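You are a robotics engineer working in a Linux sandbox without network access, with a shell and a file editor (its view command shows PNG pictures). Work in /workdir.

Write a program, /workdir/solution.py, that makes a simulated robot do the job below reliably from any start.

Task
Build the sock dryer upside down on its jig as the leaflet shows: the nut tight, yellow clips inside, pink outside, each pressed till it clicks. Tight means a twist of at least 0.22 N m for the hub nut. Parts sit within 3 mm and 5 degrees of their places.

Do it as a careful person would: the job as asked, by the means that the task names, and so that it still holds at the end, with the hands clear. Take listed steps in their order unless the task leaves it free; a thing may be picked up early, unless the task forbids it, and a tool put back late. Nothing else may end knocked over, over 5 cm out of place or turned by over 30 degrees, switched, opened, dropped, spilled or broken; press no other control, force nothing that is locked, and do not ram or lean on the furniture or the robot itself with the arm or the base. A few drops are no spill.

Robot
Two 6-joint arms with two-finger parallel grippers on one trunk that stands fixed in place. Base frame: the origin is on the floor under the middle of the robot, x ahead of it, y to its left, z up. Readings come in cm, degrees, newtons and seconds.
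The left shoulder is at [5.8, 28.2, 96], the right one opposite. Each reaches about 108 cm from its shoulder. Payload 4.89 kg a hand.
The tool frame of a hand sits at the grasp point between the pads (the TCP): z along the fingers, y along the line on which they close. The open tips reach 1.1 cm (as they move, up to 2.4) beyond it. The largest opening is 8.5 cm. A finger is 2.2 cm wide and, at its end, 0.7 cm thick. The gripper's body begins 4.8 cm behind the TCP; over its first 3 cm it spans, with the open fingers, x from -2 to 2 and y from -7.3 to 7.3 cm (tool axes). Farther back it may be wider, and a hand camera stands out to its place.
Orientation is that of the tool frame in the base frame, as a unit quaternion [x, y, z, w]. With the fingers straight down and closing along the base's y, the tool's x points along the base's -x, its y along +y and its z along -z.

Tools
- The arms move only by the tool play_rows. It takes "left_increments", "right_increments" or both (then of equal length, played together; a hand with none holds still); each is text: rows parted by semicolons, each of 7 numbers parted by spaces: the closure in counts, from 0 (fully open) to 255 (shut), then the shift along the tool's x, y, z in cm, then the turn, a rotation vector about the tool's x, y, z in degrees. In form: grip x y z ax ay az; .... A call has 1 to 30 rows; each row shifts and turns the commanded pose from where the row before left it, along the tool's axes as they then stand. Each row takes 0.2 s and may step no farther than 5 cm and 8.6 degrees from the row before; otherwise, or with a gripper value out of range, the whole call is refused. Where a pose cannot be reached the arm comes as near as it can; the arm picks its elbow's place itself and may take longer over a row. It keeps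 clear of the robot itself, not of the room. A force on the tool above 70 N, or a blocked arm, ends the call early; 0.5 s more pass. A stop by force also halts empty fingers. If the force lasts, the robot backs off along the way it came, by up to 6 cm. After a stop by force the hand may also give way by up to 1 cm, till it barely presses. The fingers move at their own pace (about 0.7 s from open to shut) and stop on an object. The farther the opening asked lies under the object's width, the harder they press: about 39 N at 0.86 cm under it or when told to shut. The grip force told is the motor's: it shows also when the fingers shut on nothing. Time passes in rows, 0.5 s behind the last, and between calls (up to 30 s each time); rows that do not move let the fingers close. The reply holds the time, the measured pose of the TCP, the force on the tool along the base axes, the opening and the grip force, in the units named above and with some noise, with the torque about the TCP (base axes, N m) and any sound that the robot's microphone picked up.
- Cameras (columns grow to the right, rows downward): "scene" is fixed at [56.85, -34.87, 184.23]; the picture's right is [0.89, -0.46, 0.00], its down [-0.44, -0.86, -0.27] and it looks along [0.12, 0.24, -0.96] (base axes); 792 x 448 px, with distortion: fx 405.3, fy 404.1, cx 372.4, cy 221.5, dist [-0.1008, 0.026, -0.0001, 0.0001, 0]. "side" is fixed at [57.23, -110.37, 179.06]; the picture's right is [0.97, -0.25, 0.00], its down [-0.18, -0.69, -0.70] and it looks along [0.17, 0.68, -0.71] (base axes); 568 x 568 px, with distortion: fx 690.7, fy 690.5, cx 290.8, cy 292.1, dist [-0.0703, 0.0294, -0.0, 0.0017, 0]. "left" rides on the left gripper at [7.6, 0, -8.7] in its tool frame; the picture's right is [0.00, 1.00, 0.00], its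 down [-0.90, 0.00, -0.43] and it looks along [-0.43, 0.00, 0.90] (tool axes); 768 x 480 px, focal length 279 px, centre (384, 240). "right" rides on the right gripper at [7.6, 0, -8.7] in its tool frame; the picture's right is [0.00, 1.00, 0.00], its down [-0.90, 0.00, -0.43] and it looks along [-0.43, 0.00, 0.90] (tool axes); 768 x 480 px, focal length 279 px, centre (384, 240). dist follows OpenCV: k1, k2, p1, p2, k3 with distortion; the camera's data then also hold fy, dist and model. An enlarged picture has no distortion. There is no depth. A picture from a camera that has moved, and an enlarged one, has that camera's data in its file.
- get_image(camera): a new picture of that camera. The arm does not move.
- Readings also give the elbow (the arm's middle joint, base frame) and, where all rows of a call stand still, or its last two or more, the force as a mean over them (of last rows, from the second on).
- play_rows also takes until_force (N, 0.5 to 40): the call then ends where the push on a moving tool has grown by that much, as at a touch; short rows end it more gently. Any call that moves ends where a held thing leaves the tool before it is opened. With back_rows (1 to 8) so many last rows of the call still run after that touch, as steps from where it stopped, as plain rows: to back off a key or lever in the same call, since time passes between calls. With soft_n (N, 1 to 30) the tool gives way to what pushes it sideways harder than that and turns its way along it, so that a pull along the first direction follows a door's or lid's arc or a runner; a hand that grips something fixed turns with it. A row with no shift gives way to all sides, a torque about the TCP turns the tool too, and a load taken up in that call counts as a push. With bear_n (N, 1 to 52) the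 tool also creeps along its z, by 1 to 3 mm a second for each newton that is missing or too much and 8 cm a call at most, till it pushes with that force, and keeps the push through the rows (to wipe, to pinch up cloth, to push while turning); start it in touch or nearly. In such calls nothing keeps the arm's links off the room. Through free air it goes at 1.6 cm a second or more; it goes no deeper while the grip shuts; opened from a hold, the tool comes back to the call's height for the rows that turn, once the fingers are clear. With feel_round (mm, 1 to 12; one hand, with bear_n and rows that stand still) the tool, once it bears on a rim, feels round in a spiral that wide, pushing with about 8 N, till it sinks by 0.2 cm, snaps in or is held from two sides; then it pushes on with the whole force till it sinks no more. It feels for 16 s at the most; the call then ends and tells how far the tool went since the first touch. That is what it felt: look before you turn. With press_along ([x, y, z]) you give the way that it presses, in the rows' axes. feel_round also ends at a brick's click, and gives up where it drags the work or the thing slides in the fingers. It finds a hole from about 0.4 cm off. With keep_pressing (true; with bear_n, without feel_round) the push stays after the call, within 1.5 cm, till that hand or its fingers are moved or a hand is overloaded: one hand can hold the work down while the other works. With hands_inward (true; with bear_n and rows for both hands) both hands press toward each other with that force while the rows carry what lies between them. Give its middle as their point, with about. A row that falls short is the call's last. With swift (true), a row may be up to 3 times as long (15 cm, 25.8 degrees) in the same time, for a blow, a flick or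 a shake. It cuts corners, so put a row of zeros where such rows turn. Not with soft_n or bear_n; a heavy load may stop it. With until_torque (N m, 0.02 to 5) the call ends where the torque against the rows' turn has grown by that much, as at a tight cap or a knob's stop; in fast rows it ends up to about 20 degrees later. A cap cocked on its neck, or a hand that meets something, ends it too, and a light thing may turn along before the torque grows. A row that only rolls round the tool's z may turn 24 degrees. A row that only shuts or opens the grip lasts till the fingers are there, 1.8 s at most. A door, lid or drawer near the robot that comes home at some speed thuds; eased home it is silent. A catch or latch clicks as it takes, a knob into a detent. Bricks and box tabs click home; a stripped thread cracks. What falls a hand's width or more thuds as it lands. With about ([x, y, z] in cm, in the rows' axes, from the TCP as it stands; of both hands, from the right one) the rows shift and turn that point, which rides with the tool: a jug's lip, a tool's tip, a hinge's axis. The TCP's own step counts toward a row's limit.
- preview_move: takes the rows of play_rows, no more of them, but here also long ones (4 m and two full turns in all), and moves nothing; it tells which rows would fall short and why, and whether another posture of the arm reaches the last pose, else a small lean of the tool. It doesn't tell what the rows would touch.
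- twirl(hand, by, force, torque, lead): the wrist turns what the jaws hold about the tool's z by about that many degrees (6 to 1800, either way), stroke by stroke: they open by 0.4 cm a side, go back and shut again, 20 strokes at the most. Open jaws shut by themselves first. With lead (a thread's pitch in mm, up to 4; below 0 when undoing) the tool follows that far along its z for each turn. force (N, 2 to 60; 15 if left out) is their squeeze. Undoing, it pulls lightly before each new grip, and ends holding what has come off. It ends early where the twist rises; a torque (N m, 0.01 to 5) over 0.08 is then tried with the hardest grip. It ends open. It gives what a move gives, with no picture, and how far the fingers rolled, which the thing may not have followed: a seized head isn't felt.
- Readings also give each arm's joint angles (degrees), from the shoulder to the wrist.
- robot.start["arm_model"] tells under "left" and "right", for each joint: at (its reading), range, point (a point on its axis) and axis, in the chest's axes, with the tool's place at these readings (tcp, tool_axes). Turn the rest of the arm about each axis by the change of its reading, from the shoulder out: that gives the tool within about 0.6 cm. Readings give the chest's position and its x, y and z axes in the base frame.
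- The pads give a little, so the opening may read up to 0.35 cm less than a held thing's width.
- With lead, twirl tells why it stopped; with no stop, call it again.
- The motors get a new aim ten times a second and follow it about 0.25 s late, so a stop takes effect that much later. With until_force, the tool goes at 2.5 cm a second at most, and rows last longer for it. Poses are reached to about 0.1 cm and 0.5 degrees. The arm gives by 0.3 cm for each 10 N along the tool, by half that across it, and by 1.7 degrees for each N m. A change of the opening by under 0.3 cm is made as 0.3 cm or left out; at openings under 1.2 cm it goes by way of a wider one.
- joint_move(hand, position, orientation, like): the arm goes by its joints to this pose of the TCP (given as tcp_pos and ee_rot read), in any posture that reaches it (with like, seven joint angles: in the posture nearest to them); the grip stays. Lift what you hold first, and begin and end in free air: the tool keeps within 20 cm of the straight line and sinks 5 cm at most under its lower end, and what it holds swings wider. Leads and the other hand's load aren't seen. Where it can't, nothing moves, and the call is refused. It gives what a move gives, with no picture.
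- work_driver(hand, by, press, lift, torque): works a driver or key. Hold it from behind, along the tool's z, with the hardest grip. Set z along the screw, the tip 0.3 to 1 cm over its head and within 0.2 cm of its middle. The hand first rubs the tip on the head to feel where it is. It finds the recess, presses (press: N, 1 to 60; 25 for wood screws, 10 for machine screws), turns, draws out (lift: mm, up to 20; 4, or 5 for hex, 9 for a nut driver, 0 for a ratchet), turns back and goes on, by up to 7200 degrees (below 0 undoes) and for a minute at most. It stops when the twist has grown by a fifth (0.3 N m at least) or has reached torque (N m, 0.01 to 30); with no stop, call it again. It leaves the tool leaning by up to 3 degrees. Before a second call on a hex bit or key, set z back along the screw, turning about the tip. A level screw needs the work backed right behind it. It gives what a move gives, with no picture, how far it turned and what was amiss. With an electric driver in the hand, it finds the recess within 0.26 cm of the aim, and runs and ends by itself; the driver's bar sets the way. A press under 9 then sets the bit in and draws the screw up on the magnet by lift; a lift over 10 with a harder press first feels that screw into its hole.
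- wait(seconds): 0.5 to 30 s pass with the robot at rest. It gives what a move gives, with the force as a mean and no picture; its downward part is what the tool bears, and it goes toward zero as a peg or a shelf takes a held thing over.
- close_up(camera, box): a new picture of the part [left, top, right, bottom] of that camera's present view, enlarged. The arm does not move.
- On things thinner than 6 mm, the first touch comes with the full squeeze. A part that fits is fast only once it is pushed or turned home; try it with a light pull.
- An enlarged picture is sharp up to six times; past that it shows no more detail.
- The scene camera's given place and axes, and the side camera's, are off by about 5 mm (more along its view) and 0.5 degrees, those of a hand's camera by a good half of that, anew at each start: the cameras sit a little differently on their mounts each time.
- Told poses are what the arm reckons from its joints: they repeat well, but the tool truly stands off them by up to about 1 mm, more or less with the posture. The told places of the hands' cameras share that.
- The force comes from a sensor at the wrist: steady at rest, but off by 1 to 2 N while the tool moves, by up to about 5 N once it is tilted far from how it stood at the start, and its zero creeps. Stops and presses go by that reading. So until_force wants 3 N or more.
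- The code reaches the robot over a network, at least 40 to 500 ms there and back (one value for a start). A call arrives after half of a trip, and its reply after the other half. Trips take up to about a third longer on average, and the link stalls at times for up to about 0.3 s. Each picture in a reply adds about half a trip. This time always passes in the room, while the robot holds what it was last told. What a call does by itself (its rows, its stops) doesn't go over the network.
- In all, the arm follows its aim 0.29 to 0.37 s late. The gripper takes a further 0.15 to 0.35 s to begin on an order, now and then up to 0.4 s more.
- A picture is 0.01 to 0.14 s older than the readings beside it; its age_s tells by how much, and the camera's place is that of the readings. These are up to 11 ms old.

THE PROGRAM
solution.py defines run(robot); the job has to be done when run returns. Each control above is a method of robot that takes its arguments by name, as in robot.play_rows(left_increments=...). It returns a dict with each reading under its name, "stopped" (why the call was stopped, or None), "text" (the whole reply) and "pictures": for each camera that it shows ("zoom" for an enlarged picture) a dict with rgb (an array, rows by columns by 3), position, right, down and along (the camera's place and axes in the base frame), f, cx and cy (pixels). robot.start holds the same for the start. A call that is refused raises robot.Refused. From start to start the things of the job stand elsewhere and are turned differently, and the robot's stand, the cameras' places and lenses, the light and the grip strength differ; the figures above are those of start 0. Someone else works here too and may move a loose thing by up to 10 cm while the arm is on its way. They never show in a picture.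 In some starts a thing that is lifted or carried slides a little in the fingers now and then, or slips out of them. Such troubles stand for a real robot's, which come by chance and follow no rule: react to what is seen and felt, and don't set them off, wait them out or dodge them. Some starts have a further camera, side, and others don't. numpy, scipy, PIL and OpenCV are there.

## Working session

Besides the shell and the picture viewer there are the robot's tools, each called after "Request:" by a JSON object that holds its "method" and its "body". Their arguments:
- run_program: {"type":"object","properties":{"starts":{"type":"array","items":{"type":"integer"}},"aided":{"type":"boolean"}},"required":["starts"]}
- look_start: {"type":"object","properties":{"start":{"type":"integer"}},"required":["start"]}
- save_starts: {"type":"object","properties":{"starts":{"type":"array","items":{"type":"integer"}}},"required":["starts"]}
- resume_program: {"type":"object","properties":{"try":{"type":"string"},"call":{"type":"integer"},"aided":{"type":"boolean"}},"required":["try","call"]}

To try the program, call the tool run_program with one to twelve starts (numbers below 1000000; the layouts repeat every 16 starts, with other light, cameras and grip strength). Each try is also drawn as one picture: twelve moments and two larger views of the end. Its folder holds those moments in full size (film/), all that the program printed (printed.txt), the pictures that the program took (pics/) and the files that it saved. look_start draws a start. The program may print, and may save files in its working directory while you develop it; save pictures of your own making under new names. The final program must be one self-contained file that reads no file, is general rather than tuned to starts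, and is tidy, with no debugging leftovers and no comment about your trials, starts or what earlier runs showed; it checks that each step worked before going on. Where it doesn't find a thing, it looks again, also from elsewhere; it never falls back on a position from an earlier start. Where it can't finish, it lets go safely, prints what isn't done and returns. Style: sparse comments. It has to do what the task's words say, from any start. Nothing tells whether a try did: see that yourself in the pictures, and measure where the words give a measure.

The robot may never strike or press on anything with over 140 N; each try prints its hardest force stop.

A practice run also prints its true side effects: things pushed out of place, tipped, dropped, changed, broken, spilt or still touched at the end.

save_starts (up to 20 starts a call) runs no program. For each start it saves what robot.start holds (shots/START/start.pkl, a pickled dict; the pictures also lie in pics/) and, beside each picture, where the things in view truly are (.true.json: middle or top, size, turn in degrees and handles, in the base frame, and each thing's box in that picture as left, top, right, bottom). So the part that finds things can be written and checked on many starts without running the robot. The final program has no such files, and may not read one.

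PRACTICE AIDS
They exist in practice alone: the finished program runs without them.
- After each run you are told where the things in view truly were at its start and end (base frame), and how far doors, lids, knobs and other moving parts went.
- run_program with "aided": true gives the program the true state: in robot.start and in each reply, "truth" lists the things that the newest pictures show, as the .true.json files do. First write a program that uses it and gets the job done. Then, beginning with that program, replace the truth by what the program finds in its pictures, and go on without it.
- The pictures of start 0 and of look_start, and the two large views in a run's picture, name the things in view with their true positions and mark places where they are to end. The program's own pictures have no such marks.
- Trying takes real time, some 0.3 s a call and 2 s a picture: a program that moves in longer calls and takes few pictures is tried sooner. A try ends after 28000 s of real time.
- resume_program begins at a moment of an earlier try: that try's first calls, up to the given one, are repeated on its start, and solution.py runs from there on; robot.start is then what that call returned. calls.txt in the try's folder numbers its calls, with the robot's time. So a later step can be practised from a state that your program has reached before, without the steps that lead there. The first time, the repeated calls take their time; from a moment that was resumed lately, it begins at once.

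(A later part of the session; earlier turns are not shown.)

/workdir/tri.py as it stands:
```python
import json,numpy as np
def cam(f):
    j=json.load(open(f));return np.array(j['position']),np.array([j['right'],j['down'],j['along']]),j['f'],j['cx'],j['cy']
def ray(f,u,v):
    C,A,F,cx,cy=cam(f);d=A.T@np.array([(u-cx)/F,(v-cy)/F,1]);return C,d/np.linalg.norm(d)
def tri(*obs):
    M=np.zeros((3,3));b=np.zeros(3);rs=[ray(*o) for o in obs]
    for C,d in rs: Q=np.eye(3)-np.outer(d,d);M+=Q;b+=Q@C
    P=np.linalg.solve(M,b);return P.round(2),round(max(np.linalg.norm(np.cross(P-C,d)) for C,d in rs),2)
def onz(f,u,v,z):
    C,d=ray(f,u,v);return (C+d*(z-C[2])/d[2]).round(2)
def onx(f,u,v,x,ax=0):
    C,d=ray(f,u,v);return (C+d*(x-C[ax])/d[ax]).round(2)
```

```bash
cd /workdir; cat src/e_world.py src/f_look.py
```

```text
# ---------------------------------------------------------------- what lies where, and plans

class World:
    def __init__(self):
        self.jig = self.leaflet = None
        self.blocks, self.parts = [], []

    def of_kind(self, kind):
        return [part for part in self.parts if part.kind == kind]

    def loose(self, kind):
        return [part for part in self.parts if part.kind == kind and part.spoke is None]

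    def built(self, kind):
        return {part.spoke: part for part in self.parts if part.kind == kind and part.spoke is not None}

    def room(self, without=None):
        """The table counts as a little lower than it is, as fingertips must come close to it."""
        boxes = [slab(self.jig, (60, 120), -0.85),
                 slab(self.jig, (0, 0), HUB_TOP, HUB_RADIUS), slab(self.jig, (0, 0), STUD_TOP, STUD_RADIUS)]
        for spoke in SPOKES[:3]:
            boxes += [slab(self.jig @ flat(0, 0, 0, spoke - 30), (PLATE_HALF, PLATE_HALF / np.sqrt(3)), PLATE_TOP),
                      slab(self.jig @ flat(0, 0, 0, spoke), (16.2, 0.68), RIB_TOP)]
        boxes += [slab(block, BLOCK_HALF, BLOCK_TOP) for block in self.blocks]
        if self.leaflet is not None:
            boxes += [box(self.leaflet @ pose(turn=(0, LEAFLET_LEAN, 0)), (4, 0, LEAFLET_LENGTH / 2),
                          (4, LEAFLET_HALF, LEAFLET_LENGTH / 2 + 0.5), 0.6)]
        return Room(boxes + [piece for part in self.parts if part is not without for piece in part.boxes()])

    def seats(self, kind, jig, spoke):
        """The poses in which a part is in its place."""
        if kind == "arm":
            return [jig @ flat(0, 0, 0, spoke) @ flat(PIN_CIRCLE, 0, RIB_TOP)]
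        if kind == "nut":
            return [jig @ flat(0, 0, RIB_TOP + ARM_TOP, yaw) for yaw in range(0, 360, 30)]
        arm = jig @ inv(self.jig) @ self.built("arm")[spoke].pose
        return [arm @ flat(SOCKET_AT[kind], 0, COLLAR_TOP - PEG_LENGTH, yaw) for yaw in (0, 180)]

    def holes(self):
        return [block @ flat(x, y, BLOCK_TOP - PEG_LENGTH) for block in self.blocks for x, y in BLOCK_HOLES]

    def free_holes(self, part):
        """Holes and sockets in which a clip can stand for a new grip."""
        places = [hole @ flat(0, 0, 0, yaw) for hole in self.holes() for yaw in range(0, 360, 45 if part.fallen else 180)]
        if not part.fallen:
            places += [seat for spoke in self.built("arm") for seat in self.seats(part.kind, self.jig, spoke)]
        room = self.room(without=part)
        return [place for place in places if room.gap(placed(place, part.balls()[1:]) + (0, 0, 0.8, 0)) > 0.5]

    def free_table(self, part, resting):
        """Places on the table where a part can be put down with room round it."""
        room, found = self.room(without=part), []
        for x in np.arange(-14, 8, 3.5):
            for y in np.arange(-49, 50, 3.5):
                for yaw in range(0, 360, 90):
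                    place = self.jig @ flat(x, y, 0, yaw) @ resting
                    balls = placed(place, part.balls())
                    if apply(inv(self.jig), balls[:, :3])[:, 0].min() > -18 and room.gap(balls + (0, 0, 2.1, 2.0)) > 0.4:
                        found.append(place)
        return found


def awkwardness(room, side, T, kind):
    """The cost of gripping or letting go at a tool pose; endless where that can't be done."""
    if T[2, 2] > -0.45 or not reaches(side, T) or not reaches(side, raised(T, HOVER[kind]), 0.3):
        return np.inf
    if apply(T, fingertips(kind))[:, 2].min() < TABLE + 0.05:
        return np.inf
    gap = room.clearance(side, T, hand_balls(OPENING[kind]))
    return np.inf if gap < 0.15 else 6 * max(0.0, 0.7 - gap) + max(0.0, 1.5 - gap) / 2


def goal_costs(room, side, kind, grip, goals):
    """What each of the goals (pairs of a pose and a spoke, or None for a stand) costs with a grip."""
    for place, spoke in goals:
        yield awkwardness(room, side, place @ grip, kind) if spoke is None or firm(kind, grip) else np.inf


def best_goal(room, side, part, grip, goals):
    costs = [cost + distance(place @ grip, part.pose @ grip) / 15
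             for cost, (place, _) in zip(goal_costs(room, side, part.kind, grip, goals), goals)]
    return (min(costs), goals[int(np.argmin(costs))]) if goals else (np.inf, None)


def best_grip(room, side, part, goals, limit=np.inf):
    """The cost, the grip and the goal for moving a part in one go."""
    best = (limit, None, None)
    for cost, grip in GRIPS[part.kind]:
        if cost >= best[0] or cost >= 5 and part.kind in SOCKET_AT and not part.fallen:
            break
        cost += awkwardness(room, side, part.pose @ grip, part.kind)
        if cost < best[0]:
            more, goal = best_goal(room, side, part, grip, goals)
            if cost + more < best[0]:
                best = (cost + more, grip, goal)
    return best


def stepping_stones(room, part, places, goals):
    """Those of the places from which one of the hands can take a part on to one of the goals."""
    usable = [(side, grip) for side in ("left", "right") for cost, grip in GRIPS[part.kind]
              if (cost <= 3 or part.kind in SOCKET_AT) and any(more < 4.5 for more in goal_costs(room, side, part.kind, grip, goals))]
    found = []
    for place in sorted(places, key=lambda place: distance(place, part.pose)):
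        if len(found) < 40 and any(awkwardness(room, side, place @ grip, part.kind) < 4.5 for side, grip in usable):
            found.append((place, None))
    return found


# ---------------------------------------------------------------- moving about and finding things

class Lookout(World):
    def __init__(self, robot):
        super().__init__()
        self.robot = robot
        self.hands = [Hand(robot, "left"), Hand(robot, "right")]
        self.scene_shift = np.eye(4)
        self.empty_places, self.last_seen = [], {}

    def travel(self, hand, goal, margin=1.2):
        for _ in range(2):
            balls = hand_balls(max(hand.opening, hand.width))
            if hand.part:
                balls = np.vstack([balls, placed(hand.held, hand.part.balls())])
            stops = [goal] if self.jig is None else self.room(hand.part).route(hand.side, hand.pose, goal, balls, margin)
            if not hand.move(*stops, settle=1):
                raise Trouble(f"the {hand.side} hand was stopped on its way")
            if distance(hand.pose, goal) < 1 and np.linalg.norm(turn_between(hand.pose, goal)) < 3:
                return
        raise Trouble(f"the {hand.side} hand fell short")

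    def park(self, hand):
        if distance(hand.pose, hand.rest) > 1:
            self.travel(hand, hand.rest, 2.5)

    def go(self, hand, goal):
        """Goes by a clear way, with the other hand at rest."""
        for other in self.hands:
            if other is not hand:
                self.park(other)
        self.travel(hand, goal)

    def nearest_hand(self, point):
        return self.hands[int(point[1] < 0)]

    def look_at(self, hand, point, size=None, aside=(3.4, 0)):
        """Brings the hand's camera over a point, as far as the arm reaches, and takes a picture."""
        yaw = np.degrees(np.arctan2(point[1] - hand.sign * SHOULDER_Y, point[0] - SHOULDER_X))
        room = self.room()
        for tilt, away in ((0, 15), (15, 15), (30, 15), (40, 20), (45, 28), (50, 38)):
            T = tool((0, 0, 0), yaw, tilt)
            T = shifted(T, point - apply(T, (*aside, away)))
            if reaches(hand.side, T) and room.clearance(hand.side, T, hand_balls(hand.width)) > 2:
                self.go(hand, T)
                return hand.look(point, size)
        raise Trouble("no place to look from")

    def scene(self):
        for hand in self.hands:
            self.park(hand)
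        view = View(self.robot.get_image(camera="scene")["pictures"]["scene"])
        view.camera = self.scene_shift @ view.told
        return view

    def find_fixtures(self):
        view = self.scene()
        jigs = search_jig(view)
        if not jigs:
            raise Trouble("the jig isn't in sight")
        seen, _ = fit_pose([view], JIG_EDGES, jigs[0], reaches=COARSE)
        self.jig = seen
        fits = [fit_pose([view], LEAFLET_EDGES, place, reaches=(2, 1, 0.6, 0.3)) for place in search_leaflet(view)
                if distance(place, self.jig) < 55]
        leaflet, fit = max(fits, key=lambda entry: entry[1].share(), default=(None, None))
        self.leaflet = leaflet if fit and fit.share() > 0.55 else None
        for hand in self.hands:
            self.calibrate(hand)
        self.jig = self.hands[0].jig
        self.scene_shift = self.jig @ inv(seen)
        if self.leaflet is not None:
            self.leaflet = self.scene_shift @ self.leaflet
        view.camera = self.scene_shift @ view.told
        fits = [fit_pose([view], BLOCK_EDGES, place, reaches=COARSE) for place in search_blocks(view)
                if distance(place, self.jig) > PLATE_HALF]
        self.blocks = [place for place, fit in fits if fit.share() > 0.4]
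        dbg("fixtures", self.jig[:3, 3], self.leaflet is not None and (self.leaflet[:2, 3], yaw_of(self.leaflet)), [(b[:2, 3], yaw_of(b)) for b in self.blocks])
        self.list_parts(view)

    def calibrate(self, hand):
        """Finds how the hand's camera sits, and where the jig is for this hand, from four sides."""
        hub, views = self.jig[:3, 3], []
        over = hub + (-3, 4 * hand.sign, 16)
        for T in (tool(over, 100 * hand.sign), tool(over), tool(over, -100 * hand.sign),
                  tool(hub + (3, -2 * hand.sign, 13), -25 * hand.sign, 25)):
            self.go(hand, within_reach(hand.side, T))
            views.append(hand.look())
        items = [(view, JIG_EDGES, lambda x, view=view: inv(view.told @ pose(x[:3], x[3:6])) @ self.jig @ flat(x[6], x[7], 0, x[8]))
                 for view in views]
        fit = Fit(items, np.zeros(9), [0.4] * 6 + [2, 2, 3], (2.5, 1.2, 0.6, 0.3, 0.15, 0.08))
        dbg("calib", fit.x, fit.share(), fit.share(OUTLINE), fit.share(SLOT), fit.share(PIN))
        if fit.share() < 0.5:
            raise Trouble("the jig doesn't look as it should")
        hand.correction = pose(fit.x[:3], fit.x[3:6])
        hand.jig = self.jig @ flat(fit.x[6], fit.x[7], 0, fit.x[8])

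    def on_leaflet(self, view, point):
        if self.leaflet is None:
            return False
        board = inv(self.leaflet @ pose(turn=(0, LEAFLET_LEAN, 0)))
        eye, at = apply(board, [view.camera[:3, 3], point])
        _, y, z = eye + (at - eye) * eye[0] / (eye[0] - at[0])
        return at[0] > 0 and abs(y) < LEAFLET_HALF and 0 < z < LEAFLET_LENGTH

    def list_parts(self, view):
        """Adds what lies loose and isn't listed, the likeliest first."""
        found = []
        for score, place in search_arms(view):
            place, fit = fit_pose([view], ARM_EDGES, place, reaches=COARSE[1:])
            found.append((score + fit.share(OUTLINE, END), Part("arm", place)))
        for score, place in search_nuts(view)[:12]:
            place, fit = fit_pose([view], NUT_EDGES, place, reaches=COARSE[:3])
            found.append((2 * fit.share(), Part("nut", place)))
        for place in self.holes():
            found += [(1 + clip_shows(view, place, kind), Part(kind, place)) for kind in SOCKET_AT]
        for score, part in sorted(found, key=lambda entry: -entry[0]):
            taken = [other.middle() for other in self.parts if other.kind == part.kind] + self.empty_places
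            if score > 1.3 and len(self.of_kind(part.kind)) < COUNT[part.kind] and not self.on_leaflet(view, part.middle()) \
                    and all(np.linalg.norm((point - part.middle())[:2]) > 1.5 for point in taken):
                self.parts.append(part)
                dbg("  listed", part.kind, part.middle(), yaw_of(part.pose), score) if part.kind in ("arm", "nut") else 0

    def hide_parts(self, view, kinds, but=None, margin=0.2):
        for part in self.parts:
            place = next((hand.pose @ hand.held for hand in self.hands if hand.part is part), part.pose)
            corners = apply(place, part.corners(margin))
            if part.kind in kinds and part is not but and apply(inv(view.camera), corners)[:, 2].min() > 2:
                view.hide(corners)
        return view

    def lose(self, part):
        self.parts.remove(part)
        self.last_seen[part.kind] = part.middle()
        return Trouble(f"the {NAME[part.kind]} isn't where it was")

    def locate(self, part):
        """Looks at a loose arm or nut from close by."""
        view = self.look_at(self.nearest_hand(part.middle()), part.middle(), 24)
        region = dict(middle=part.middle(), half=(14, 14))
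        if part.kind == "arm":
            guesses = [place @ flat(ARM_MIDDLE, 0, 0, turn) @ flat(-ARM_MIDDLE, 0, 0)
                       for _, place in search_arms(view, **region) for turn in (0, 180)]
        else:
            guesses = [place for _, place in search_nuts(view, **region)]
        fits = [fit_pose([view], part_edges(part.kind), place, reaches=COARSE[1:] + (0.08,)) for place in guesses
                if np.linalg.norm(Part(part.kind, place).middle() - part.middle()) < 2.5]
        place, fit = max(fits, key=lambda entry: entry[1].share(), default=(None, None))
        dbg("locate", part.kind, [(p[:2, 3], round(yaw_of(p)), [round(f.share(t), 2) for t in (OUTLINE, END, HOLE, BORE)]) for p, f in fits])
        if not fit or fit.share() < 0.5:
            self.empty_places.append(part.middle())
            raise self.lose(part)
        part.pose = place

    def inspect(self, kind, spot):
        """Looks from three sides for a part that may lie anyhow."""
        hand = self.nearest_hand(spot)
        views = [self.hide_parts(self.look_at(hand, spot, 20, aside), {kind, *SOCKET_AT}) for aside in ((9, 0), (2, 8), (2, -8))]
        place, fit = best_fit(views, kind, rough_poses(views, kind, spot), (1, 1, 1, 15, 15, 15),
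                              lambda guess: pose(Part(kind, guess).middle()))
        dbg("inspect", kind, spot, fit and (place[:3], fit.share(), len(fit.good), truth_of(self.robot, kind, place)))
        if fit and fit.share() > 0.5:
            self.parts.append(Part(kind, place))
            self.parts[-1].fallen = True
            return True
        return False

    def find_again(self, kind):
        """Looks for a missing part where it was last, then in the scene picture, then all over the table."""
        last = self.last_seen.pop(kind, None)
        places = [] if last is None else [np.array([*last[:2], TABLE])]
        tried = []
        for place in places + [None] + [apply(self.jig, (x, y, 0)) for y in (0, 28, -28, 50, -50) for x in (-10, 12)]:
            view = self.scene() if place is None else self.look_at(self.nearest_hand(place), place)
            spots = search_spots(self.hide_parts(view, {kind}, margin=0.7), kind)
            spots = [spot for spot in spots if not self.on_leaflet(view, spot) and spot[0] < self.jig[0, 3] + 32]
            dbg("spots", kind, place, spots)
            for spot in spots[:3]:
                if all(np.linalg.norm(spot - other) > 3 for other in tried):
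                    tried.append(spot)
                    if self.inspect(kind, spot):
                        return
        raise Trouble(f"no {NAME[kind]} in sight")

    def measure(self, hand, part, reaches=FINE):
        """Makes sure of a resting part from where the hand is."""
        view = hand.look(part.middle(), 14 if part.kind == "arm" else 9)
        if part.fallen:
            self.hide_parts(view, {part.kind, *SOCKET_AT}, but=part)
        standing = part.kind in SOCKET_AT and not part.fallen
        place, fit = fit_pose([view], part_edges(part.kind, PEG if standing else None), part.pose,
                              (0.3, 0.3, 0.02, 1, 1, 2) if standing else LEVEL, reaches, pose(part.middle()))
        dbg("measure", part.kind, fit.x, fit.share(), len(fit.good), truth_of(self.robot, part.kind, place))
        if fit.share() < 0.42:
            raise self.lose(part)
        part.pose = place

    def measure_held(self, hand, views):
        """Finds how the part sits in the fingers."""
        part, place = hand.part, hand.pose @ hand.held
        contact = hand.pose @ pose((0, 0, finger_reach(hand.width) - 0.6))
        frame = contact if part.kind in SOCKET_AT else pose(contact[:3, 3], place[:3, :3])
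        spread = {"arm": (0.4, 0.06, 0.1, 1.5, 3, 0.7), "nut": (0.3, 0.3, 0.05, 1, 1, 0.05)}.get(part.kind, (0.1, 0.06, 0.08, 0.4, 2, 0.5))
        place, fit = fit_pose(views, part_edges(part.kind), place, spread, frame=frame)
        dbg("held", part.kind, fit.x, fit.share(), len(fit.good), truth_of(self.robot, part.kind, place))
        if fit.share() < 0.4:
            raise Trouble(f"the {NAME[part.kind]} isn't in the hand as it should be")
        hand.held = inv(hand.pose) @ place

    def measure_jig(self, hand, views):
        edges = JIG_EDGES if len(self.built("arm")) < 6 else JIG_EDGES[JIG_EDGES[:, 18] == OUTLINE]
        jig, fit = fit_pose(views, edges, hand.jig, (0.2, 0.2, 0.02, 0.05, 0.05, 0.3))
        dbg("jig", fit.x, [round(fit.share(t), 2) for t in (OUTLINE, RIB, SLOT, PIN)])
        return jig

    def measure_hole(self, hand, views, place):
        """Finds a socket by its arm, or a hole by its block."""
        bases = [(np.linalg.norm(arm.middle() - place[:3, 3]), arm.pose, arm) for arm in self.built("arm").values()]
        _, base, arm = min(bases + [(distance(block, place), block, None) for block in self.blocks], key=lambda entry: entry[0])
        edges, spread = (ARM_EDGES, (0.12, 0.12, 0.02, 0.05, 0.05, 2)) if arm else (BLOCK_EDGES, LEVEL)
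        guess = hand.jig @ inv(self.jig) @ base
        found, fit = fit_pose(views, edges, guess, spread, (0.8,) + FINE)
        dbg("base", fit.x, [round(fit.share(t), 2) for t in (OUTLINE, END, BORE)], len(fit.good))
        if fit.share() < 0.3:
            return place
        if arm:
            arm.pose = self.jig @ inv(hand.jig) @ found
        return found @ inv(guess) @ place
```

```bash
cd /workdir; cat src/g_job.py src/dev_rec.py; cat t2.py; cat last.sh ty.py
```

```text
# ---------------------------------------------------------------- the job

NUT_TORQUE, NUT_PITCH = 0.42, 0.2
PRESS_LIMIT = 52.0
OFF_LINE = 0.14


class Job(Lookout):
    def __init__(self, robot):
        super().__init__(robot)
        self.tight, self.straight = False, set()

    # ---- picking up and putting down

    def choose(self, parts, goals_for):
        options = []
        for part in parts:
            for hand in self.hands:
                cost, grip, goal = best_grip(self.room(part), hand.side, part, goals_for(hand))
                options.append((cost + 1.5 * (distance(hand.pose, hand.rest) < 1), part, hand, grip, goal))
        return min(options, key=lambda option: option[0])

    def plan(self, parts, spokes):
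        """The part, hand, grip and goal for the plainest move into place, or else to a stand on the way there."""
        part, kind = parts[0], parts[0].kind

        def seats(hand):
            return [(seat, spoke) for spoke in spokes for seat in self.seats(kind, hand.jig, spoke)]

        cost, *choice = self.choose(parts, seats)
        goals = seats(self.hands[0])
        for in_holes in ([True, False] if kind in SOCKET_AT else [False, False]):
            if cost == np.inf:
                places = self.free_holes(part) if in_holes else self.free_table(part, part.resting())
                goals = stepping_stones(self.room(part), part, places, goals)
                cost, *choice = self.choose(parts, lambda hand: goals)
        dbg("plan", kind, cost, choice[1].side, choice[2] is not None and (choice[2][:3, 3], choice[2][:3, 0], choice[2][:3, 2], choice[3][0][:3, 3], choice[3][1]))
        if cost == np.inf:
            raise Trouble(f"no grip for the {NAME[kind]}")
        return choice

    def next_move(self, kind, spokes):
        """Plans for a part that has fallen, if it can be had, or else for the others."""
        if not self.loose(kind):
            self.find_again(kind)
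        others = [part for part in self.loose(kind) if not part.fallen]
        for part in self.loose(kind):
            try:
                if part.fallen:
                    return self.plan([part], spokes)
            except Trouble:
                if not others:
                    raise
        if kind not in SOCKET_AT:
            others = [min(others, key=lambda part: (part.middle()[1] > 0, part.middle()[0]))]
            self.locate(others[0])
        return self.plan(others, spokes)

    def hover(self, hand, part, grip):
        hand.opening = OPENING[part.kind]
        self.go(hand, raised(part.pose @ grip, HOVER[part.kind]))
        self.measure(hand, part, (0.8,) + FINE)

    def reach_down(self, hand, T, kind):
        hand.move(raised(T, HOVER[kind] - 0.5))
        hand.move(T, until_force=5)
        if distance(hand.pose, T) > 0.35:
            raise Trouble(f"the fingers met something by the {NAME[kind]}")

    def pinch(self, hand, kind):
        hand.set_opening(SHUT)
        if not -0.4 < hand.width - HELD_WIDTH[kind] < 0.9:
            raise Trouble(f"the fingers missed the {NAME[kind]}")

    def pick(self, hand, part, grip):
        self.hover(hand, part, grip)
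        self.reach_down(hand, part.pose @ grip, part.kind)
        self.measure(hand, part)
        self.pinch(hand, part.kind)
        hand.part, hand.held = part, inv(hand.pose) @ part.pose
        contact = apply(inv(hand.held), (0, 0, finger_reach(hand.width) - 0.6))
        hand.held[1, 3] -= apply(hand.held, contact * (part.kind == "arm", 0, 1))[1]
        if not hand.rise(1.5, step=0.75):
            raise Trouble(f"the {NAME[part.kind]} didn't come up")
        if part.kind not in SOCKET_AT:
            self.measure_held(hand, [hand.look(apply(hand.pose @ hand.held, (3, 0, 0) if part.kind == "arm" else (0, 0, 2)), 12)])

    def let_go(self, hand, kind):
        hand.part = None
        hand.set_opening(OPENING[kind])
        hand.rise(HOVER[kind], step=1.5, settle=1)

    def offset(self, hand, place):
        """How far the held part is from a place, along the base axes."""
        if hand.is_empty():
            raise Trouble(f"the {NAME[hand.part.kind]} slipped out")
        return (hand.pose @ hand.held)[:3, 3] - place[:3, 3]

    def put_down(self, hand, place):
        part = hand.part
        self.go(hand, raised(place, 2) @ inv(hand.held))
        hand.move(raised(place, -0.2) @ inv(hand.held), until_force=4)
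        part.pose, part.fallen = place, part.kind in SOCKET_AT
        self.let_go(hand, part.kind)

    def lower_into(self, hand, seat, rim, force):
        """Lowers the held part past a rim that high over its seat, feeling for the way if need be."""
        for height in (rim + 0.5, rim + 0.25):
            hand.move(raised(seat, height) @ inv(hand.held), settle=1)
        dbg("off", self.offset(hand, seat))
        hand.free_force, hand.heard = hand.force, ""
        hand.move(raised(seat, -0.3) @ inv(hand.held), step=0.2, until_force=6)
        dbg("off", self.offset(hand, seat))
        for _ in range(2):
            if 0.3 < self.offset(hand, seat)[2] < rim + 0.1 - 0.5 * (force < 10):
                hand.move(raised(hand.pose, -self.offset(hand, seat)[2] - 0.8), step=0.2, until_force=force)
                dbg("off", self.offset(hand, seat))
        if self.offset(hand, seat)[2] > rim - 0.35:
            hand.ease()
            hand.play([hand.pose] * 2, bear_n=8, feel_round=4, press_along=(-hand.pose[2, :3]).round(3).tolist())
            dbg("off", self.offset(hand, seat))
        if self.offset(hand, seat)[2] > 0.45:
            hand.ease()
            hand.rise(rim + 1)
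            raise Trouble(f"the {NAME[hand.part.kind]} doesn't go into its place")

    # ---- arms

    def add_arm(self):
        part, hand, grip, (place, spoke) = self.next_move("arm", [spoke for spoke in SPOKES if spoke not in self.built("arm")])
        self.pick(hand, part, grip)
        if spoke is None:
            return self.put_down(hand, place)
        self.go(hand, raised(place, 2.6) @ inv(hand.held))
        views = [hand.look(), hand.look(apply(place, (0.5, 0, 1.5)), 8)]
        self.measure_held(hand, views)
        jig = self.measure_jig(hand, views)
        seat = self.seats("arm", jig, spoke)[0]
        self.lower_into(hand, seat, HUB_TOP - RIB_TOP, 6)
        part.pose, part.fallen = seat, False
        self.let_go(hand, "arm")
        self.measure(hand, part, (0.8,) + FINE)
        dbg("seated", (inv(seat) @ part.pose)[:3, 3], turn_between(seat, part.pose))
        if distance(part.pose, seat) > 0.25:
            raise self.lose(part)
        part.pose, part.spoke = self.jig @ inv(jig) @ part.pose, spoke

    # ---- the nut

    def add_nut(self):
        part, hand, grip, (place, spoke) = self.next_move("nut", [0])
        self.pick(hand, part, grip)
        if spoke is None:
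            return self.put_down(hand, place)
        self.go(hand, raised(place, 2.8) @ inv(hand.held))
        self.measure_held(hand, [hand.look(apply(place, (0, 0, 2)), 10)])
        for height in (1.9, 1.6):
            hand.move(raised(place, height) @ inv(hand.held), settle=1)
        hand.move(raised(place, 0.6) @ inv(hand.held), step=0.2, until_force=4)
        dbg("off", self.offset(hand, place))
        part.pose, hand.part = hand.pose @ hand.held, None
        self.twirl(hand, 400)
        part.spoke, part.fallen = 0, False
        self.let_go(hand, "nut")

    def twirl(self, hand, by):
        """Runs the nut down. Returns whether the twist rose."""
        hand.read(self.robot.twirl(hand=hand.side, by=by, lead=10 * NUT_PITCH, force=15, torque=0.08))
        hand.opening = OPENING["nut"]
        return "rose" in hand.text

    def turn_nut(self):
        part = self.built("nut")[0]
        hand = min(self.hands, key=lambda hand: distance(hand.pose, part.pose))
        seat = self.seats("nut", hand.jig, 0)[0]
        grip = min((grip for cost, grip in GRIPS["nut"] if cost == 0), key=lambda grip: abs(posture(hand.side, seat @ grip)[1] + 40))
        hand.opening = OPENING["nut"]
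        self.go(hand, raised(seat @ grip, HOVER["nut"]))
        place, fit = fit_pose([hand.look(apply(seat, (0, 0, 1)), 10)], NUT_EDGES, raised(seat, part.pose[2, 3] - seat[2, 3]),
                              (0.06, 0.06, 1, 1, 1, 0.05), (0.8,) + FINE)
        dbg("nut", fit.x, fit.share(), place[:3, 3] - seat[:3, 3], truth_of(self.robot, "nut", place))
        part.pose, height = place, max(0.0, place[2, 3] - seat[2, 3])
        self.reach_down(hand, raised(seat @ grip, height), "nut")
        if height > 0.12 and not self.twirl(hand, 720):
            part.pose = raised(seat, max(0.0, height - 2 * NUT_PITCH))
        else:
            hand.move(seat @ grip, until_force=5)
            self.tighten(hand)
            part.pose = seat
        self.let_go(hand, "nut")

    def tighten(self, hand):
        """Turns on slowly with the hardest grip till the wrist feels the twist."""
        hand.wait()
        rest, peak, twist = hand.torque[2], 0.0, 0.0
        self.pinch(hand, "nut")
        while peak < NUT_TORQUE and posture(hand.side, hand.pose)[1] < ROLL_LIMIT - 20:
            hand.play([hand.pose @ pose(turn=(0, 0, 2.5 if twist > 0.08 else 8))])
            twist = hand.torque[2] - rest
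            peak = max(peak, twist)
        dbg("tight", peak)
        self.tight = peak > 0.32

    # ---- clips

    def add_clip(self, kind):
        spoke = max((spoke for spoke in SPOKES if spoke not in self.built(kind)),
                    key=lambda spoke: self.seats(kind, self.jig, spoke)[0][0, 3])
        part, hand, grip, (place, spoke) = self.next_move(kind, [spoke])
        self.pick(hand, part, grip)
        if lean_of(place) > 45:
            return self.put_down(hand, place)
        self.go(hand, raised(place, 2) @ inv(hand.held))
        views = [hand.look(), hand.look(apply(place, (0, 0, 4.5)), 12)]
        self.measure_held(hand, [self.hide_parts(view, {kind}, but=part) for view in views][1:])
        place = self.measure_hole(hand, [self.hide_parts(view, SOCKET_AT) for view in views], place)
        self.lower_into(hand, place, PEG_LENGTH, 10)
        clicked = spoke is not None and self.press(hand)
        part.pose, part.fallen = place, False
        self.let_go(hand, kind)
        self.measure(hand, part)
        if clicked:
            part.spoke = spoke
        elif spoke is not None:
            raise Trouble(f"the {NAME[kind]} doesn't click")

    def press(self, hand):
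        """Presses straight down, harder step by step. Returns whether the clip clicked."""
        top = hand.pose[2, 3]
        while "snap" not in hand.heard and hand.push()[2] < PRESS_LIMIT and top - hand.pose[2, 3] < 0.8:
            side = 0.7 * hand.push()[:2] / STIFFNESS[:2]
            hand.play([shifted(hand.pose, (*side, -0.6 if hand.push()[2] < 10 else -0.3))] * 2)
        dbg("pressed", hand.push(), top - hand.pose[2, 3], hand.heard)
        hand.ease()
        return "snap" in hand.heard

    def straighten(self):
        """Checks that the next arm lies along its rib, and brings it there by its pink clip."""
        spoke = next(spoke for spoke in SPOKES if spoke not in self.straight)
        clip, aim = self.built("pink")[spoke], 0.0
        _, _, hand, grip, _ = self.choose([clip], lambda hand: [(clip.pose, spoke)])
        if grip is None:
            raise Trouble("no grip for a built clip")
        self.hover(hand, clip, grip)
        for attempt in range(4):
            rib = self.measure_jig(hand, [self.hide_parts(hand.look(), SOCKET_AT)]) @ flat(0, 0, 0, spoke)
            miss = apply(inv(rib), clip.middle())[1]
            dbg("miss", spoke, miss)
            if abs(miss) < OFF_LINE * (1 + attempt / 4):
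                self.straight.add(spoke)
                return
            self.reach_down(hand, clip.pose @ grip, "pink")
            self.pinch(hand, "pink")
            aim = np.clip(aim - 0.6 * miss * (attempt > 0), -0.3, 0.3)
            clip.pose = shifted(clip.pose, (aim - miss) * rib[:3, 1])
            hand.move(clip.pose @ grip, step=0.15, settle=2, until_force=10)
            self.let_go(hand, "pink")
            self.measure(hand, clip)
        raise Trouble("an arm doesn't stay straight")

    # ---- the whole job

    def recover(self):
        """Frees the hands, and brings the list of loose parts up to date."""
        for hand in self.hands:
            hand.wait()
            if hand.part and not hand.is_empty():
                self.lay_down(hand)
            if hand.part:
                hand.part.pose, part, hand.part = hand.pose @ hand.held, hand.part, None
                self.lose(part)
                checkpoint(self)
                hand.opening = OPENING[part.kind]
                self.find_again(part.kind)
            elif hand.pose[2, 3] < TABLE + 9:
                hand.set_opening(max(hand.width + 0.8, 2.4) if hand.opening == SHUT else hand.opening)
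                hand.rise(4)
        self.list_parts(self.scene())

    def lay_down(self, hand):
        """Lowers what the hand holds onto a free place, however it sits in the fingers."""
        part = hand.part
        part.pose = hand.pose @ hand.held
        places = self.free_table(part, np.eye(4) if lean_of(part.pose) < 45 and part.kind in SOCKET_AT else part.resting())
        _, goal = best_goal(self.room(part), hand.side, part, inv(hand.held), [(place, None) for place in places])
        self.go(hand, raised(goal[0], 4) @ inv(hand.held))
        hand.move(raised(goal[0], -1.5) @ inv(hand.held), until_force=4)
        hand.set_opening(OPENING[part.kind])
        hand.held = inv(raised(hand.pose, HOVER[part.kind])) @ hand.pose @ hand.held
        hand.rise(HOVER[part.kind], step=1.5)

    def repeat(self, step, done, limit):
        troubled = False
        for _ in range(limit):
            if done():
                return
            try:
                if troubled:
                    self.recover()
                troubled = False
                step()
                checkpoint(self)
            except Trouble as trouble:
                print(f"Trouble: {trouble}.")
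                dbg("TROUBLE", trouble)
                troubled = True
        if not done():
            raise Trouble("too many tries")

    def build(self):
        self.repeat(self.add_arm, lambda: len(self.built("arm")) == 6, 16)
        self.repeat(self.add_nut, lambda: self.built("nut"), 6)
        self.repeat(self.turn_nut, lambda: self.tight, 8)
        for kind in SOCKET_AT:
            self.repeat(lambda: self.add_clip(kind), lambda: len(self.built(kind)) == 6, 16)
        self.repeat(self.straighten, lambda: len(self.straight) == 6, 10)
        for hand in self.hands:
            self.park(hand)

import pickle, time, traceback
np.set_printoptions(suppress=True, linewidth=200, precision=3)
_log = open('log.txt', 'w')
def dbg(*a):
    _log.write(' '.join(str(round(float(v), 3)) if isinstance(v, (float, np.floating)) else str(v) for v in a) + '\n'); _log.flush()
class Rec:
    def __init__(s, robot):
        s._r = robot; s.start = robot.start; s.Refused = robot.Refused; s.log = []; s.n = 0
    def __getattr__(s, n):
        f = getattr(s._r, n)
        def g(**k):
            r = f(**k); s.n += 1
            s.log.append((n, k, {a: b for a, b in r.items()}))
            if 'truth' in r: s.truth = r['truth']
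            extra = [l for l in r['text'].split('\n') if not l.startswith(('left_', 'right_', 'chest', 't: ', 'taken', 'truth')) and 'joints allow' not in l and 'times; it has' not in l]
            h = 'left' if 'left_increments' in k or k.get('hand') == 'left' else 'right'
            if 't' in r:
                dbg('   #%d' % s.n, n[:5], h[0], 't', r['t'], r[h + '_tcp_pos'], 'F', r[h + '_wrist_force'], 'M', r[h + '_ft_torque'], 'w', r[h + '_gripper_width'], r[h + '_grasp_force'], {a: b for a, b in k.items() if 'incr' not in a and a != 'hand'} or '', extra or '')
            else: dbg('   #%d' % s.n, n, k.get('camera'))
            return r
        return g
    def save(s): pickle.dump((s.start, s.log), open('log.pkl', 'wb'))
def truth_of(robot, kind, T):
    tr = getattr(robot, '__dict__', {}).get('truth')
    if not tr: return ''
    things = tr['things'] if isinstance(tr, dict) else tr
    mid = Part(kind, T).middle()
    c = [x for x in things if kind in x['name']]
    if not c: return 'T:none'
    x = min(c, key=lambda x: np.linalg.norm(mid - x['centre']))
    return 'T:est-true %s yaw %.1f tilt %.1f/%s' % ((mid - x['centre']).round(2), wrap(2 * (yaw_of(T) - x['yaw'])) / 2, lean_of(T), x['tilt'])
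def checkpoint(job):
    import copy
    r = job.robot; job.robot = None
    for h in job.hands: h.robot = None
    d = {k: v for k, v in job.__dict__.items() if k not in ('hands', 'parts')}
    d['parts'] = [dict(p.__dict__) for p in job.parts]
    d['hands'] = [{**h.__dict__, 'part': job.parts.index(h.part) if h.part else None} for h in job.hands]
    pickle.dump(d, open('state_%d.pkl' % r.n, 'wb'))
    job.robot = r
    for h in job.hands: h.robot = r
    dbg('checkpoint', r.n)
def restore(robot, blob):
    import base64
    d = pickle.loads(base64.b64decode(blob)); job = Job.__new__(Job); job.last_seen = {}; job.straight = set(); job.__dict__.update(d); job.robot = robot
    job.parts = []
    for x in d['parts']:
        p = Part.__new__(Part); p.fallen = False; p.__dict__.update(x); job.parts.append(p)
    job.hands = []
    for x in d['hands']:
        h = Hand.__new__(Hand); h.__dict__.update(x); h.robot = robot; h.part = None if x['part'] is None else job.parts[x['part']]; job.hands.append(h)
    return job
def run(robot):
    robot = Rec(robot)
    try: main(robot)
    except SystemExit: print('exit')
    except Exception: dbg(traceback.format_exc()); print(traceback.format_exc()[-300:])
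    robot.save()
def main(robot):
    job=restore(robot,STATE)
    for h in job.hands: h.read(robot.start)
    h=job.hands[0];p=job.loose('yellow')[0];h.part=p;h.held=inv(tool((0,0,5.8)));h.opening=0
    job.recover()
    job.build()
#!/bin/bash
cd /workdir; cut -c1-${1:-200} $(ls -d runs/* | tail -1)/log.txt; python3 - <<'F'
from dev import *
from mont import mont
P=pics()
if P: mont([np.ascontiguousarray(p['rgb'][...,::-1]) for p in list(P.values())[-9:]],'v/a.png',3,.6,label=False)
F
import pickle,sys,numpy as np
start,log=pickle.load(open(sys.argv[1]+'/log.pkl','rb'))
hub=None;last={}
SP=(30,90,150,-150,-90,-30)
for i,(n,k,r) in enumerate(log):
    tr=r.get('truth')
    if not tr or not r.get('pictures'): continue
    th=tr['things'] if isinstance(tr,dict) else tr
    cur=dict(last)
    for x in th:
        if 'arm' in x['name'] and abs(x['centre'][2]-76.3)<.06:
            sp=min(SP,key=lambda s:abs((x['yaw']-s+180)%360-180));cur[sp]=round((x['yaw']-sp+180)%360-180,1)
    if cur!=last and len(cur)==6:
        pr=[q for _,_,q in log[:i+1] if 't' in q][-1]
        print(i+1,pr['t'],[cur[s] for s in SP],[np.round(pr[h+'_tcp_pos']).tolist() for h in('left','right') if pr[h+'_tcp_pos'][2]<100])
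    last=cur
```

```bash
cd /workdir; cat dev.py mont.py pl.py fitclip.py; ls runs; nproc; free -g
```

```text
import pickle,sys,glob
import numpy as np,cv2
def load(*names):
    g={}
    for n in names: exec(compile(open(f'/workdir/src/{n}.py').read(),n,'exec'),g)
    return g
def draw(fit,k=None,x=None,zoom=1,crop=None):
    from types import SimpleNamespace
    ims={};o=0
    for (view,edges,place),(pts,found,normal) in zip(fit.items,fit.matches):
        if id(view) not in ims: ims[id(view)]=cv2.resize(np.ascontiguousarray(view.rgb[...,::-1].astype('u1')),None,fx=zoom,fy=zoom,interpolation=cv2.INTER_CUBIC)
        im=ims[id(view)];T=place(fit.x);uv=view.pixels(pts@T[:3,:3].T+T[:3,3])
        for i,p in enumerate(uv):
            c=(0,255,0) if fit.good[o+i] else (0,0,255)
            cv2.circle(im,tuple(np.round(((p+.5)*zoom-.5)*16).astype(int)),16,c,-1,cv2.LINE_AA,4)
        o+=len(uv)
    return list(ims.values())
np.set_printoptions(suppress=True,linewidth=160)
def shapefit(G,mk,model,names,x,spread,fixed=(),its=4,reach=(.15,.08)):
    Fit,find_edges,apply=G['Fit'],G['find_edges'],G['apply']
    x0=np.array(x,float);x=x0.copy();spread=np.array(spread,float);names=dict(names)
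    for it in range(its):
        E0=model(**names);items=mk(E0);rc=reach[min(it,len(reach)-1)]
        rows=[find_edges(v,p(x),E0,rc) for v,_,p in items]
        def err(x,E): return np.concatenate([np.sum((v.pixels(apply(p(x),E[r[0],:3]))-r[1])*r[2],1) for (v,_,p),r in zip(items,rows)])
        sc=np.concatenate([v.focal[0]/apply(p(x),E0[r[0],:3])[:,2] for (v,_,p),r in zip(items,rows)])
        for k in range(4):
            E=model(**names);e0=err(x,E)
            J=[(err(x+1e-3*u,E)-e0)/1e-3 for u in np.eye(len(x))]+[(err(x,model(**{**names,n:names[n]+1e-5}))-e0)/1e-5 for n in names]
            lim=np.maximum(.6,sc*rc*.6**(k+1))
            J=np.array(J).T;w=np.concatenate([r[3]>5 for r in rows])/(1+(e0/lim)**2)**2/np.maximum(lim,1)**2*4
            pr=np.r_[spread**-2,[1e10 if n in fixed else 1 for n in names]]
            d=-np.linalg.solve(J.T@(J*w[:,None])+np.diag(pr),J.T@(w*e0)+np.r_[(x-x0)/spread**2,np.zeros(len(names))]);x=x+d[:len(x)]
            for n,dd in zip(names,d[len(x):]):names[n]+=dd
    f=Fit(mk(model(**names)),x,spread,(.06,))
    return x,{k:round(float(v),3) for k,v in names.items()},f
def lastrun(): return sorted(glob.glob('/workdir/runs/*'))[-1]
def pics(run=None):
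    start,log=pickle.load(open((run or lastrun())+'/log.pkl','rb'))
    return {i+1:list(r['pictures'].values())[0] for i,(n,k,r) in enumerate(log) if r.get('pictures')}
import sys,cv2,numpy as np
def mont(files,out,cols=2,scale=1.0,label=True):
    ims=[cv2.imread(f) if isinstance(f,str) else f for f in files]
    ims=[cv2.resize(i,None,fx=scale,fy=scale,interpolation=cv2.INTER_AREA if scale<1 else cv2.INTER_CUBIC) for i in ims]
    h=max(i.shape[0] for i in ims); w=max(i.shape[1] for i in ims)
    rows=(len(ims)+cols-1)//cols
    M=np.zeros((rows*h,cols*w,3),np.uint8)
    for k,i in enumerate(ims):
        r,c=divmod(k,cols); M[r*h:r*h+i.shape[0],c*w:c*w+i.shape[1]]=i
        if label: cv2.putText(M,files[k][-32:] if isinstance(files[k],str) else str(k),(c*w+3,r*h+14),0,0.45,(0,255,255),1)
    cv2.imwrite(out,M)
if __name__=='__main__':
    mont(sys.argv[4:],sys.argv[1],int(sys.argv[2]),float(sys.argv[3]))
from dev import *
G=load('a_core','b_parts','b_search','c_hand','d_room','e_world');globals().update(G)
import json,time
HUB=[(78,-9),(83,1),(78,-14),(83,-4),(78,1),(83,-9),(78,1),(78,1),(83,-4),(83,-14),(83,-9),(78,-4),(78,1),(78,-4),(78,-9),(83,-4)]
LF=[(22.9,-4.5,9),(26,-1.6,-4.5),(26.8,-.1,-7),(25.6,-5,2.5),(23,-.6,11),(22.4,12.6,1),(24.1,-2.8,0),(25.6,-.8,-4),(24.8,-3.3,4.5),(17,-1,12),(17.4,-6.1,0),(18.9,-.5,-3),(26,-8.1,6),(21.7,10.4,1),(25.1,-7.4,-11),(22.6,-8.7,-5)]
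def world(s):
    W=World();W.jig=flat(HUB[s][0]+.2,HUB[s][1],74);W.leaflet=W.jig@flat(*LF[s][:2],0,LF[s][2])
    W.blocks=[W.jig@flat(4.6,y,0,90) for y in(31.5,-31.5)]
    W.parts=[Part('yellow' if k<6 else 'pink',h) for k,h in enumerate(W.holes())]
    for x in json.load(open(f'shots/{s}/pics/000_scene.true.json'))['things']:
        if 'arm' in x['name']: W.parts.append(Part('arm',flat(*x['centre'][:2],74,x['yaw'])@flat(-6.5,0,0)))
        if 'nut' in x['name']: W.parts.append(Part('nut',flat(*x['centre'][:2],74)))
    return W
def desc(g): 
    z=g[:3,2];return 'x%.0f c%.0f t%.0f r%.0f'%(g[0,3],np.degrees(np.arctan2(-g[1,0],-g[0,0])),np.degrees(np.arcsin(-g[2,0])),np.degrees(np.arcsin(g[2,1])))
if __name__=='__main__':
  for s in range(16):
    W=world(s);t0=time.time();o=[]
    for k in range(6):
        part=min(W.loose('arm'),key=lambda p:p.middle()[0]);side='left' if part.middle()[1]>0 else 'right'
        goals=[(T,sp) for sp in SPOKES if sp not in W.built('arm') for T in W.seats('arm',W.jig,sp)]
        c,g,goal=best_grip(W.room(part),side,part,goals)
        if g is None: o.append('ARM FAIL %s'%part.middle());goal=goals[0]
        elif c>4.5 or abs(g[2,1])>.01: o.append('arm %s %.1f %s'%(part.middle()[:2].round(),c,desc(g)))
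        part.pose,part.spoke=goal
    part=W.loose('nut')[0];side='left' if part.middle()[1]>0 else 'right'
    c,g,goal=best_grip(W.room(part),side,part,[(T,0) for T in W.seats('nut',W.jig,0)]);o.append('nut %.1f %s'%(c,g is not None and desc(g)));part.pose,part.spoke=W.seats('nut',W.jig,0)[0],0
    for kind in SOCKET_AT:
        l=[]
        for sp in ((-30,30,-90,90,-150,150) if kind=='yellow' else (30,-30,90,-90,150,-150)):
            goals=[(T,sp) for T in W.seats(kind,W.jig,sp)]
            R=[(best_grip(W.room(p),side,p,goals),side,p) for p in W.loose(kind) for side in('left','right')]
            (c,g,goal),side,p=min(R,key=lambda r:r[0][0])
            if g is None: l.append('FAIL');goal=goals[0]
            else: l.append(side[0]+desc(g).split()[2])
            p.pose,p.spoke=goal
        o.append(' '.join(l))
    print(s,HUB[s],' | '.join(o),'%.1fs'%(time.time()-t0))
from dev import *
G=load('a_core','b_parts');globals().update(G)
from mont import mont
from tri import *
import json
def prism(w0=1.,z0=1.8,wk=.68,zk=4.9,wt=.24,zt=6.8,hw=.6):
    return [(sx*w,sy*hw,z) for w,z in((w0,z0),(wk,zk),(wt,zt)) for sx in(1,-1) for sy in(1,-1)]
P=pics(glob.glob('runs/007*')[0])
corr=pose([0.387,0.389,-0.013],[0.28,0.057,0.113])
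def V4(n):
    j=json.load(open(f'runs/004_start0/pics/{n}_zoom.json'));j['rgb']=cv2.imread(f'runs/004_start0/pics/{n}_zoom.png')[...,::-1];return View(j)
items=[(View(P[26],corr),flat(80,-25,74.6,90),PINK),(View(P[64],corr),flat(80,-30.5,74.6,90),PINK),(View(P[64],corr),flat(85.6,-30.5,74.6,90),PINK),(View(P[98],corr),flat(90.9,-6.5,76.1,-29),PINK),(View(P[33],corr),flat(80.03,-25,83.55,90),PINK),(View(P[74],corr),flat(91,-6.45,80,-30),PINK),(V4('028'),flat(80,22.4,74.6,90),YELLOW),(V4('028'),flat(80,27.9,74.6,90),YELLOW),(V4('028'),flat(80,16.9,74.6,90),YELLOW)]
from scipy.optimize import minimize
def ev(p,show=False):
    S=Solid(prism(*p[:7]),rings((p[7],1.0),(p[7],1.3)),rings((p[8]-.08,0),(p[8],.08),(p[8],1.)));tot=[];ims=[]
    for v,T,c in items:
        E=S.outline(inv(v.camera)@T,c)
        f=Fit([(v,E,lambda x:inv(v.camera)@T@pose(x[:3],x[3:]))],[0]*6,[.2,.2,.1,1,1,1],(.3,.12,.06))
        tot.append(np.mean(np.minimum(np.abs(f.residuals/f.scales),.04)))
        if show: print(f.x.round(3),f.sigma.round(3),[round(f.share(t),2) for t in(0,1,2)]);ims.append(draw(f)[0])
    if show: mont([ims[i] for i in(0,2,4,5,6,7)],'v/a.png',3,.65)
    return np.mean(tot)
p=np.array([1.,1.8,.68,4.9,.24,6.8,.6,.65,.3]);best=ev(p)
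for st in(1,1,.5,.25):
  for i,d in enumerate([.03,.05,.03,.3,.03,.05,.02,.03,.02]):
    for s in(1,-1):
      while True:
        q=p.copy();q[i]+=s*d*st;e=ev(q)
        if e<best-1e-5:p,best=q,e
        else:break
print(p,best);ev(p,True)
a,b='runs/002_start0/pics/001_zoom.json','runs/002_start0/pics/002_zoom.json'
for x,y in(((325,24),(205,17)),((590,305),(470,286)),((390,437),(256,559)),((190,202),(46,268))):print(tri((a,*x),(b,*y)))
f='start0/pics/000_left.json'
print('table',onz(f,384,156,74),onz(f,614,158,74),onz(f,540,345,74),'wall foot',onz(f,503,150,0),onz(f,535,10,0))
print('table r',onz('start0/pics/000_right.json',384,177,74))
002_start0
003_start4
004_start0
005_start4
006_start4
007_start4
009_start0
009_start1
010_start1
011_start0
012_start0
012_start1
012_start3
012_start9
013_start9
014_start0
015_start0
016_start0
017_start0
017_start9
018_start0
2
               total        used        free      shared  buff/cache   available
Mem:               3           0           3           0           0           3
Swap:              0           0           0
```

View /workdir/start0/pics/000_side.png

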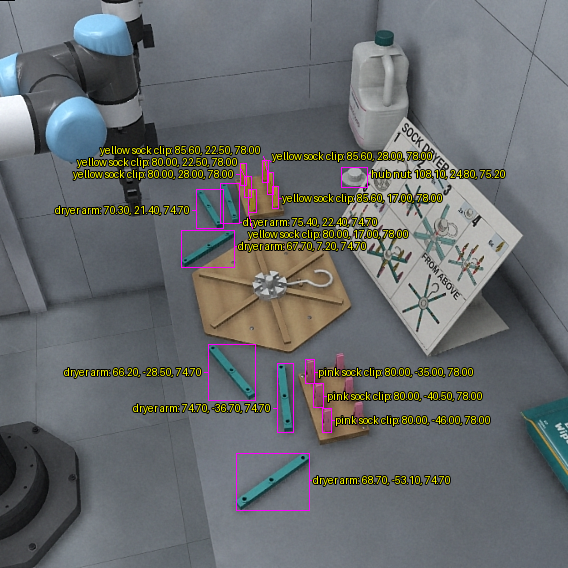

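```bash
cd /workdir; ls runs/018_start0 runs/018_start0/film | head -70; grep -n "miss\|Trouble\|TROUBLE" runs/018_start0/log.txt; python3 ty.py runs/018_start0; python3 ty.py runs/017_start9
```

```text
runs/018_start0:
calls.txt
film
film.png
log.pkl
log.txt
pics
printed.txt
solution.py
state_1.pkl
state_122.pkl
state_145.pkl
state_155.pkl
state_200.pkl
state_221.pkl
state_246.pkl
state_289.pkl
state_306.pkl
state_339.pkl
state_342.pkl
state_361.pkl
state_372.pkl
state_384.pkl
state_387.pkl
state_390.pkl
state_57.pkl
state_73.pkl
state_97.pkl

runs/018_start0/film:
00_0s.png
01_42s.png
02_94s.png
03_137s.png
04_211s.png
05_385s.png
06_601s.png
07_902s.png
08_1056s.png
09_1139s.png
10_1331s.png
11_1459s.png
229:TROUBLE the right hand was stopped on its way
255:TROUBLE the pink clip isn't where it was
392:TROUBLE the fingers missed the pink clip
408:TROUBLE the fingers missed the pink clip
452:TROUBLE the pink clip slipped out
511:miss 30 0.029
518:miss 90 -0.535
529:miss 90 -0.184
540:miss 90 -0.084
547:miss 150 0.293
558:miss 150 -0.076
566:miss -150 -0.219
577:miss -150 0.01
584:miss -90 0.057
591:miss -30 -0.018
3 783.2 [1.0, -2.0, 1.0, 0.0, 0.0, 1.0] [[85.0, 17.0, 89.0]]
97 945.1 [0.0, -3.0, 1.0, 0.0, 0.0, 0.0] [[70.0, -13.0, 86.0]]
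145 1029.1 [0.0, -3.0, 0.0, -1.0, 0.0, 0.0] [[91.0, -2.0, 86.0]]
200 1121.1 [0.0, -4.0, 0.0, -1.0, 0.0, 0.0] [[79.0, 6.0, 86.0]]
246 1202.4 [0.0, -3.0, 1.0, 0.0, 0.0, 0.0] [[65.0, -16.0, 87.0]]
352 1398.6 [1.0, -2.0, 1.0, 0.0, 1.0, 1.0] [[78.0, 6.0, 87.0]]
360 1410.1 [1.0, -1.0, 1.0, 0.0, 0.0, 1.0] [[78.0, 6.0, 87.0]]
371 1425.1 [-1.0, -2.0, 0.0, -1.0, -1.0, -1.0] [[66.0, -2.0, 87.0]]
383 1446.9 [0.0, -2.0, 0.0, 0.0, 0.0, 0.0] [[66.0, -16.0, 87.0]]
140 298.1 [0.0, 0.0, 0.0, 0.0, 0.0, 0.0] [[83.0, -19.0, 81.0]]
161 363.9 [1.0, 1.0, 0.0, 0.0, 0.0, 0.0] [[83.0, -14.0, 83.0]]
168 423.7 [1.0, 1.0, 0.0, -1.0, 0.0, 0.0] [[83.0, -14.0, 83.0]]
175 483.9 [1.0, 0.0, 0.0, -1.0, -1.0, 0.0] [[83.0, -14.0, 83.0]]
197 552.1 [2.0, 1.0, 1.0, 0.0, 0.0, 1.0] [[73.0, -20.0, 81.0]]
219 595.5 [1.0, 1.0, 1.0, 0.0, 0.0, 0.0] [[91.0, -18.0, 86.0]]
238 629.8 [1.0, 1.0, 1.0, 0.0, -1.0, 0.0] [[91.0, -9.0, 87.0]]
277 712.2 [1.0, 1.0, 1.0, 0.0, -2.0, 0.0] [[83.0, -23.0, 86.0]]
301 762.0 [2.0, 0.0, 1.0, 0.0, -1.0, 0.0] [[83.0, -5.0, 86.0]]
323 804.2 [2.0, 1.0, 1.0, 0.0, -1.0, 1.0] [[75.0, -18.0, 86.0]]
365 884.9 [2.0, 0.0, 1.0, 0.0, -1.0, 0.0] [[96.0, -21.0, 86.0]]
406 966.5 [1.0, 0.0, 0.0, -1.0, -2.0, 0.0] [[83.0, -28.0, 86.0]]
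425 1003.8 [1.0, 0.0, 1.0, -1.0, -2.0, 0.0] [[83.0, 1.0, 86.0]]
444 1047.2 [2.0, 1.0, 1.0, -3.0, -2.0, 1.0] [[70.0, -21.0, 87.0]]
465 1085.2 [2.0, 1.0, 2.0, -3.0, -2.0, 1.0] [[70.0, -7.0, 87.0]]
```

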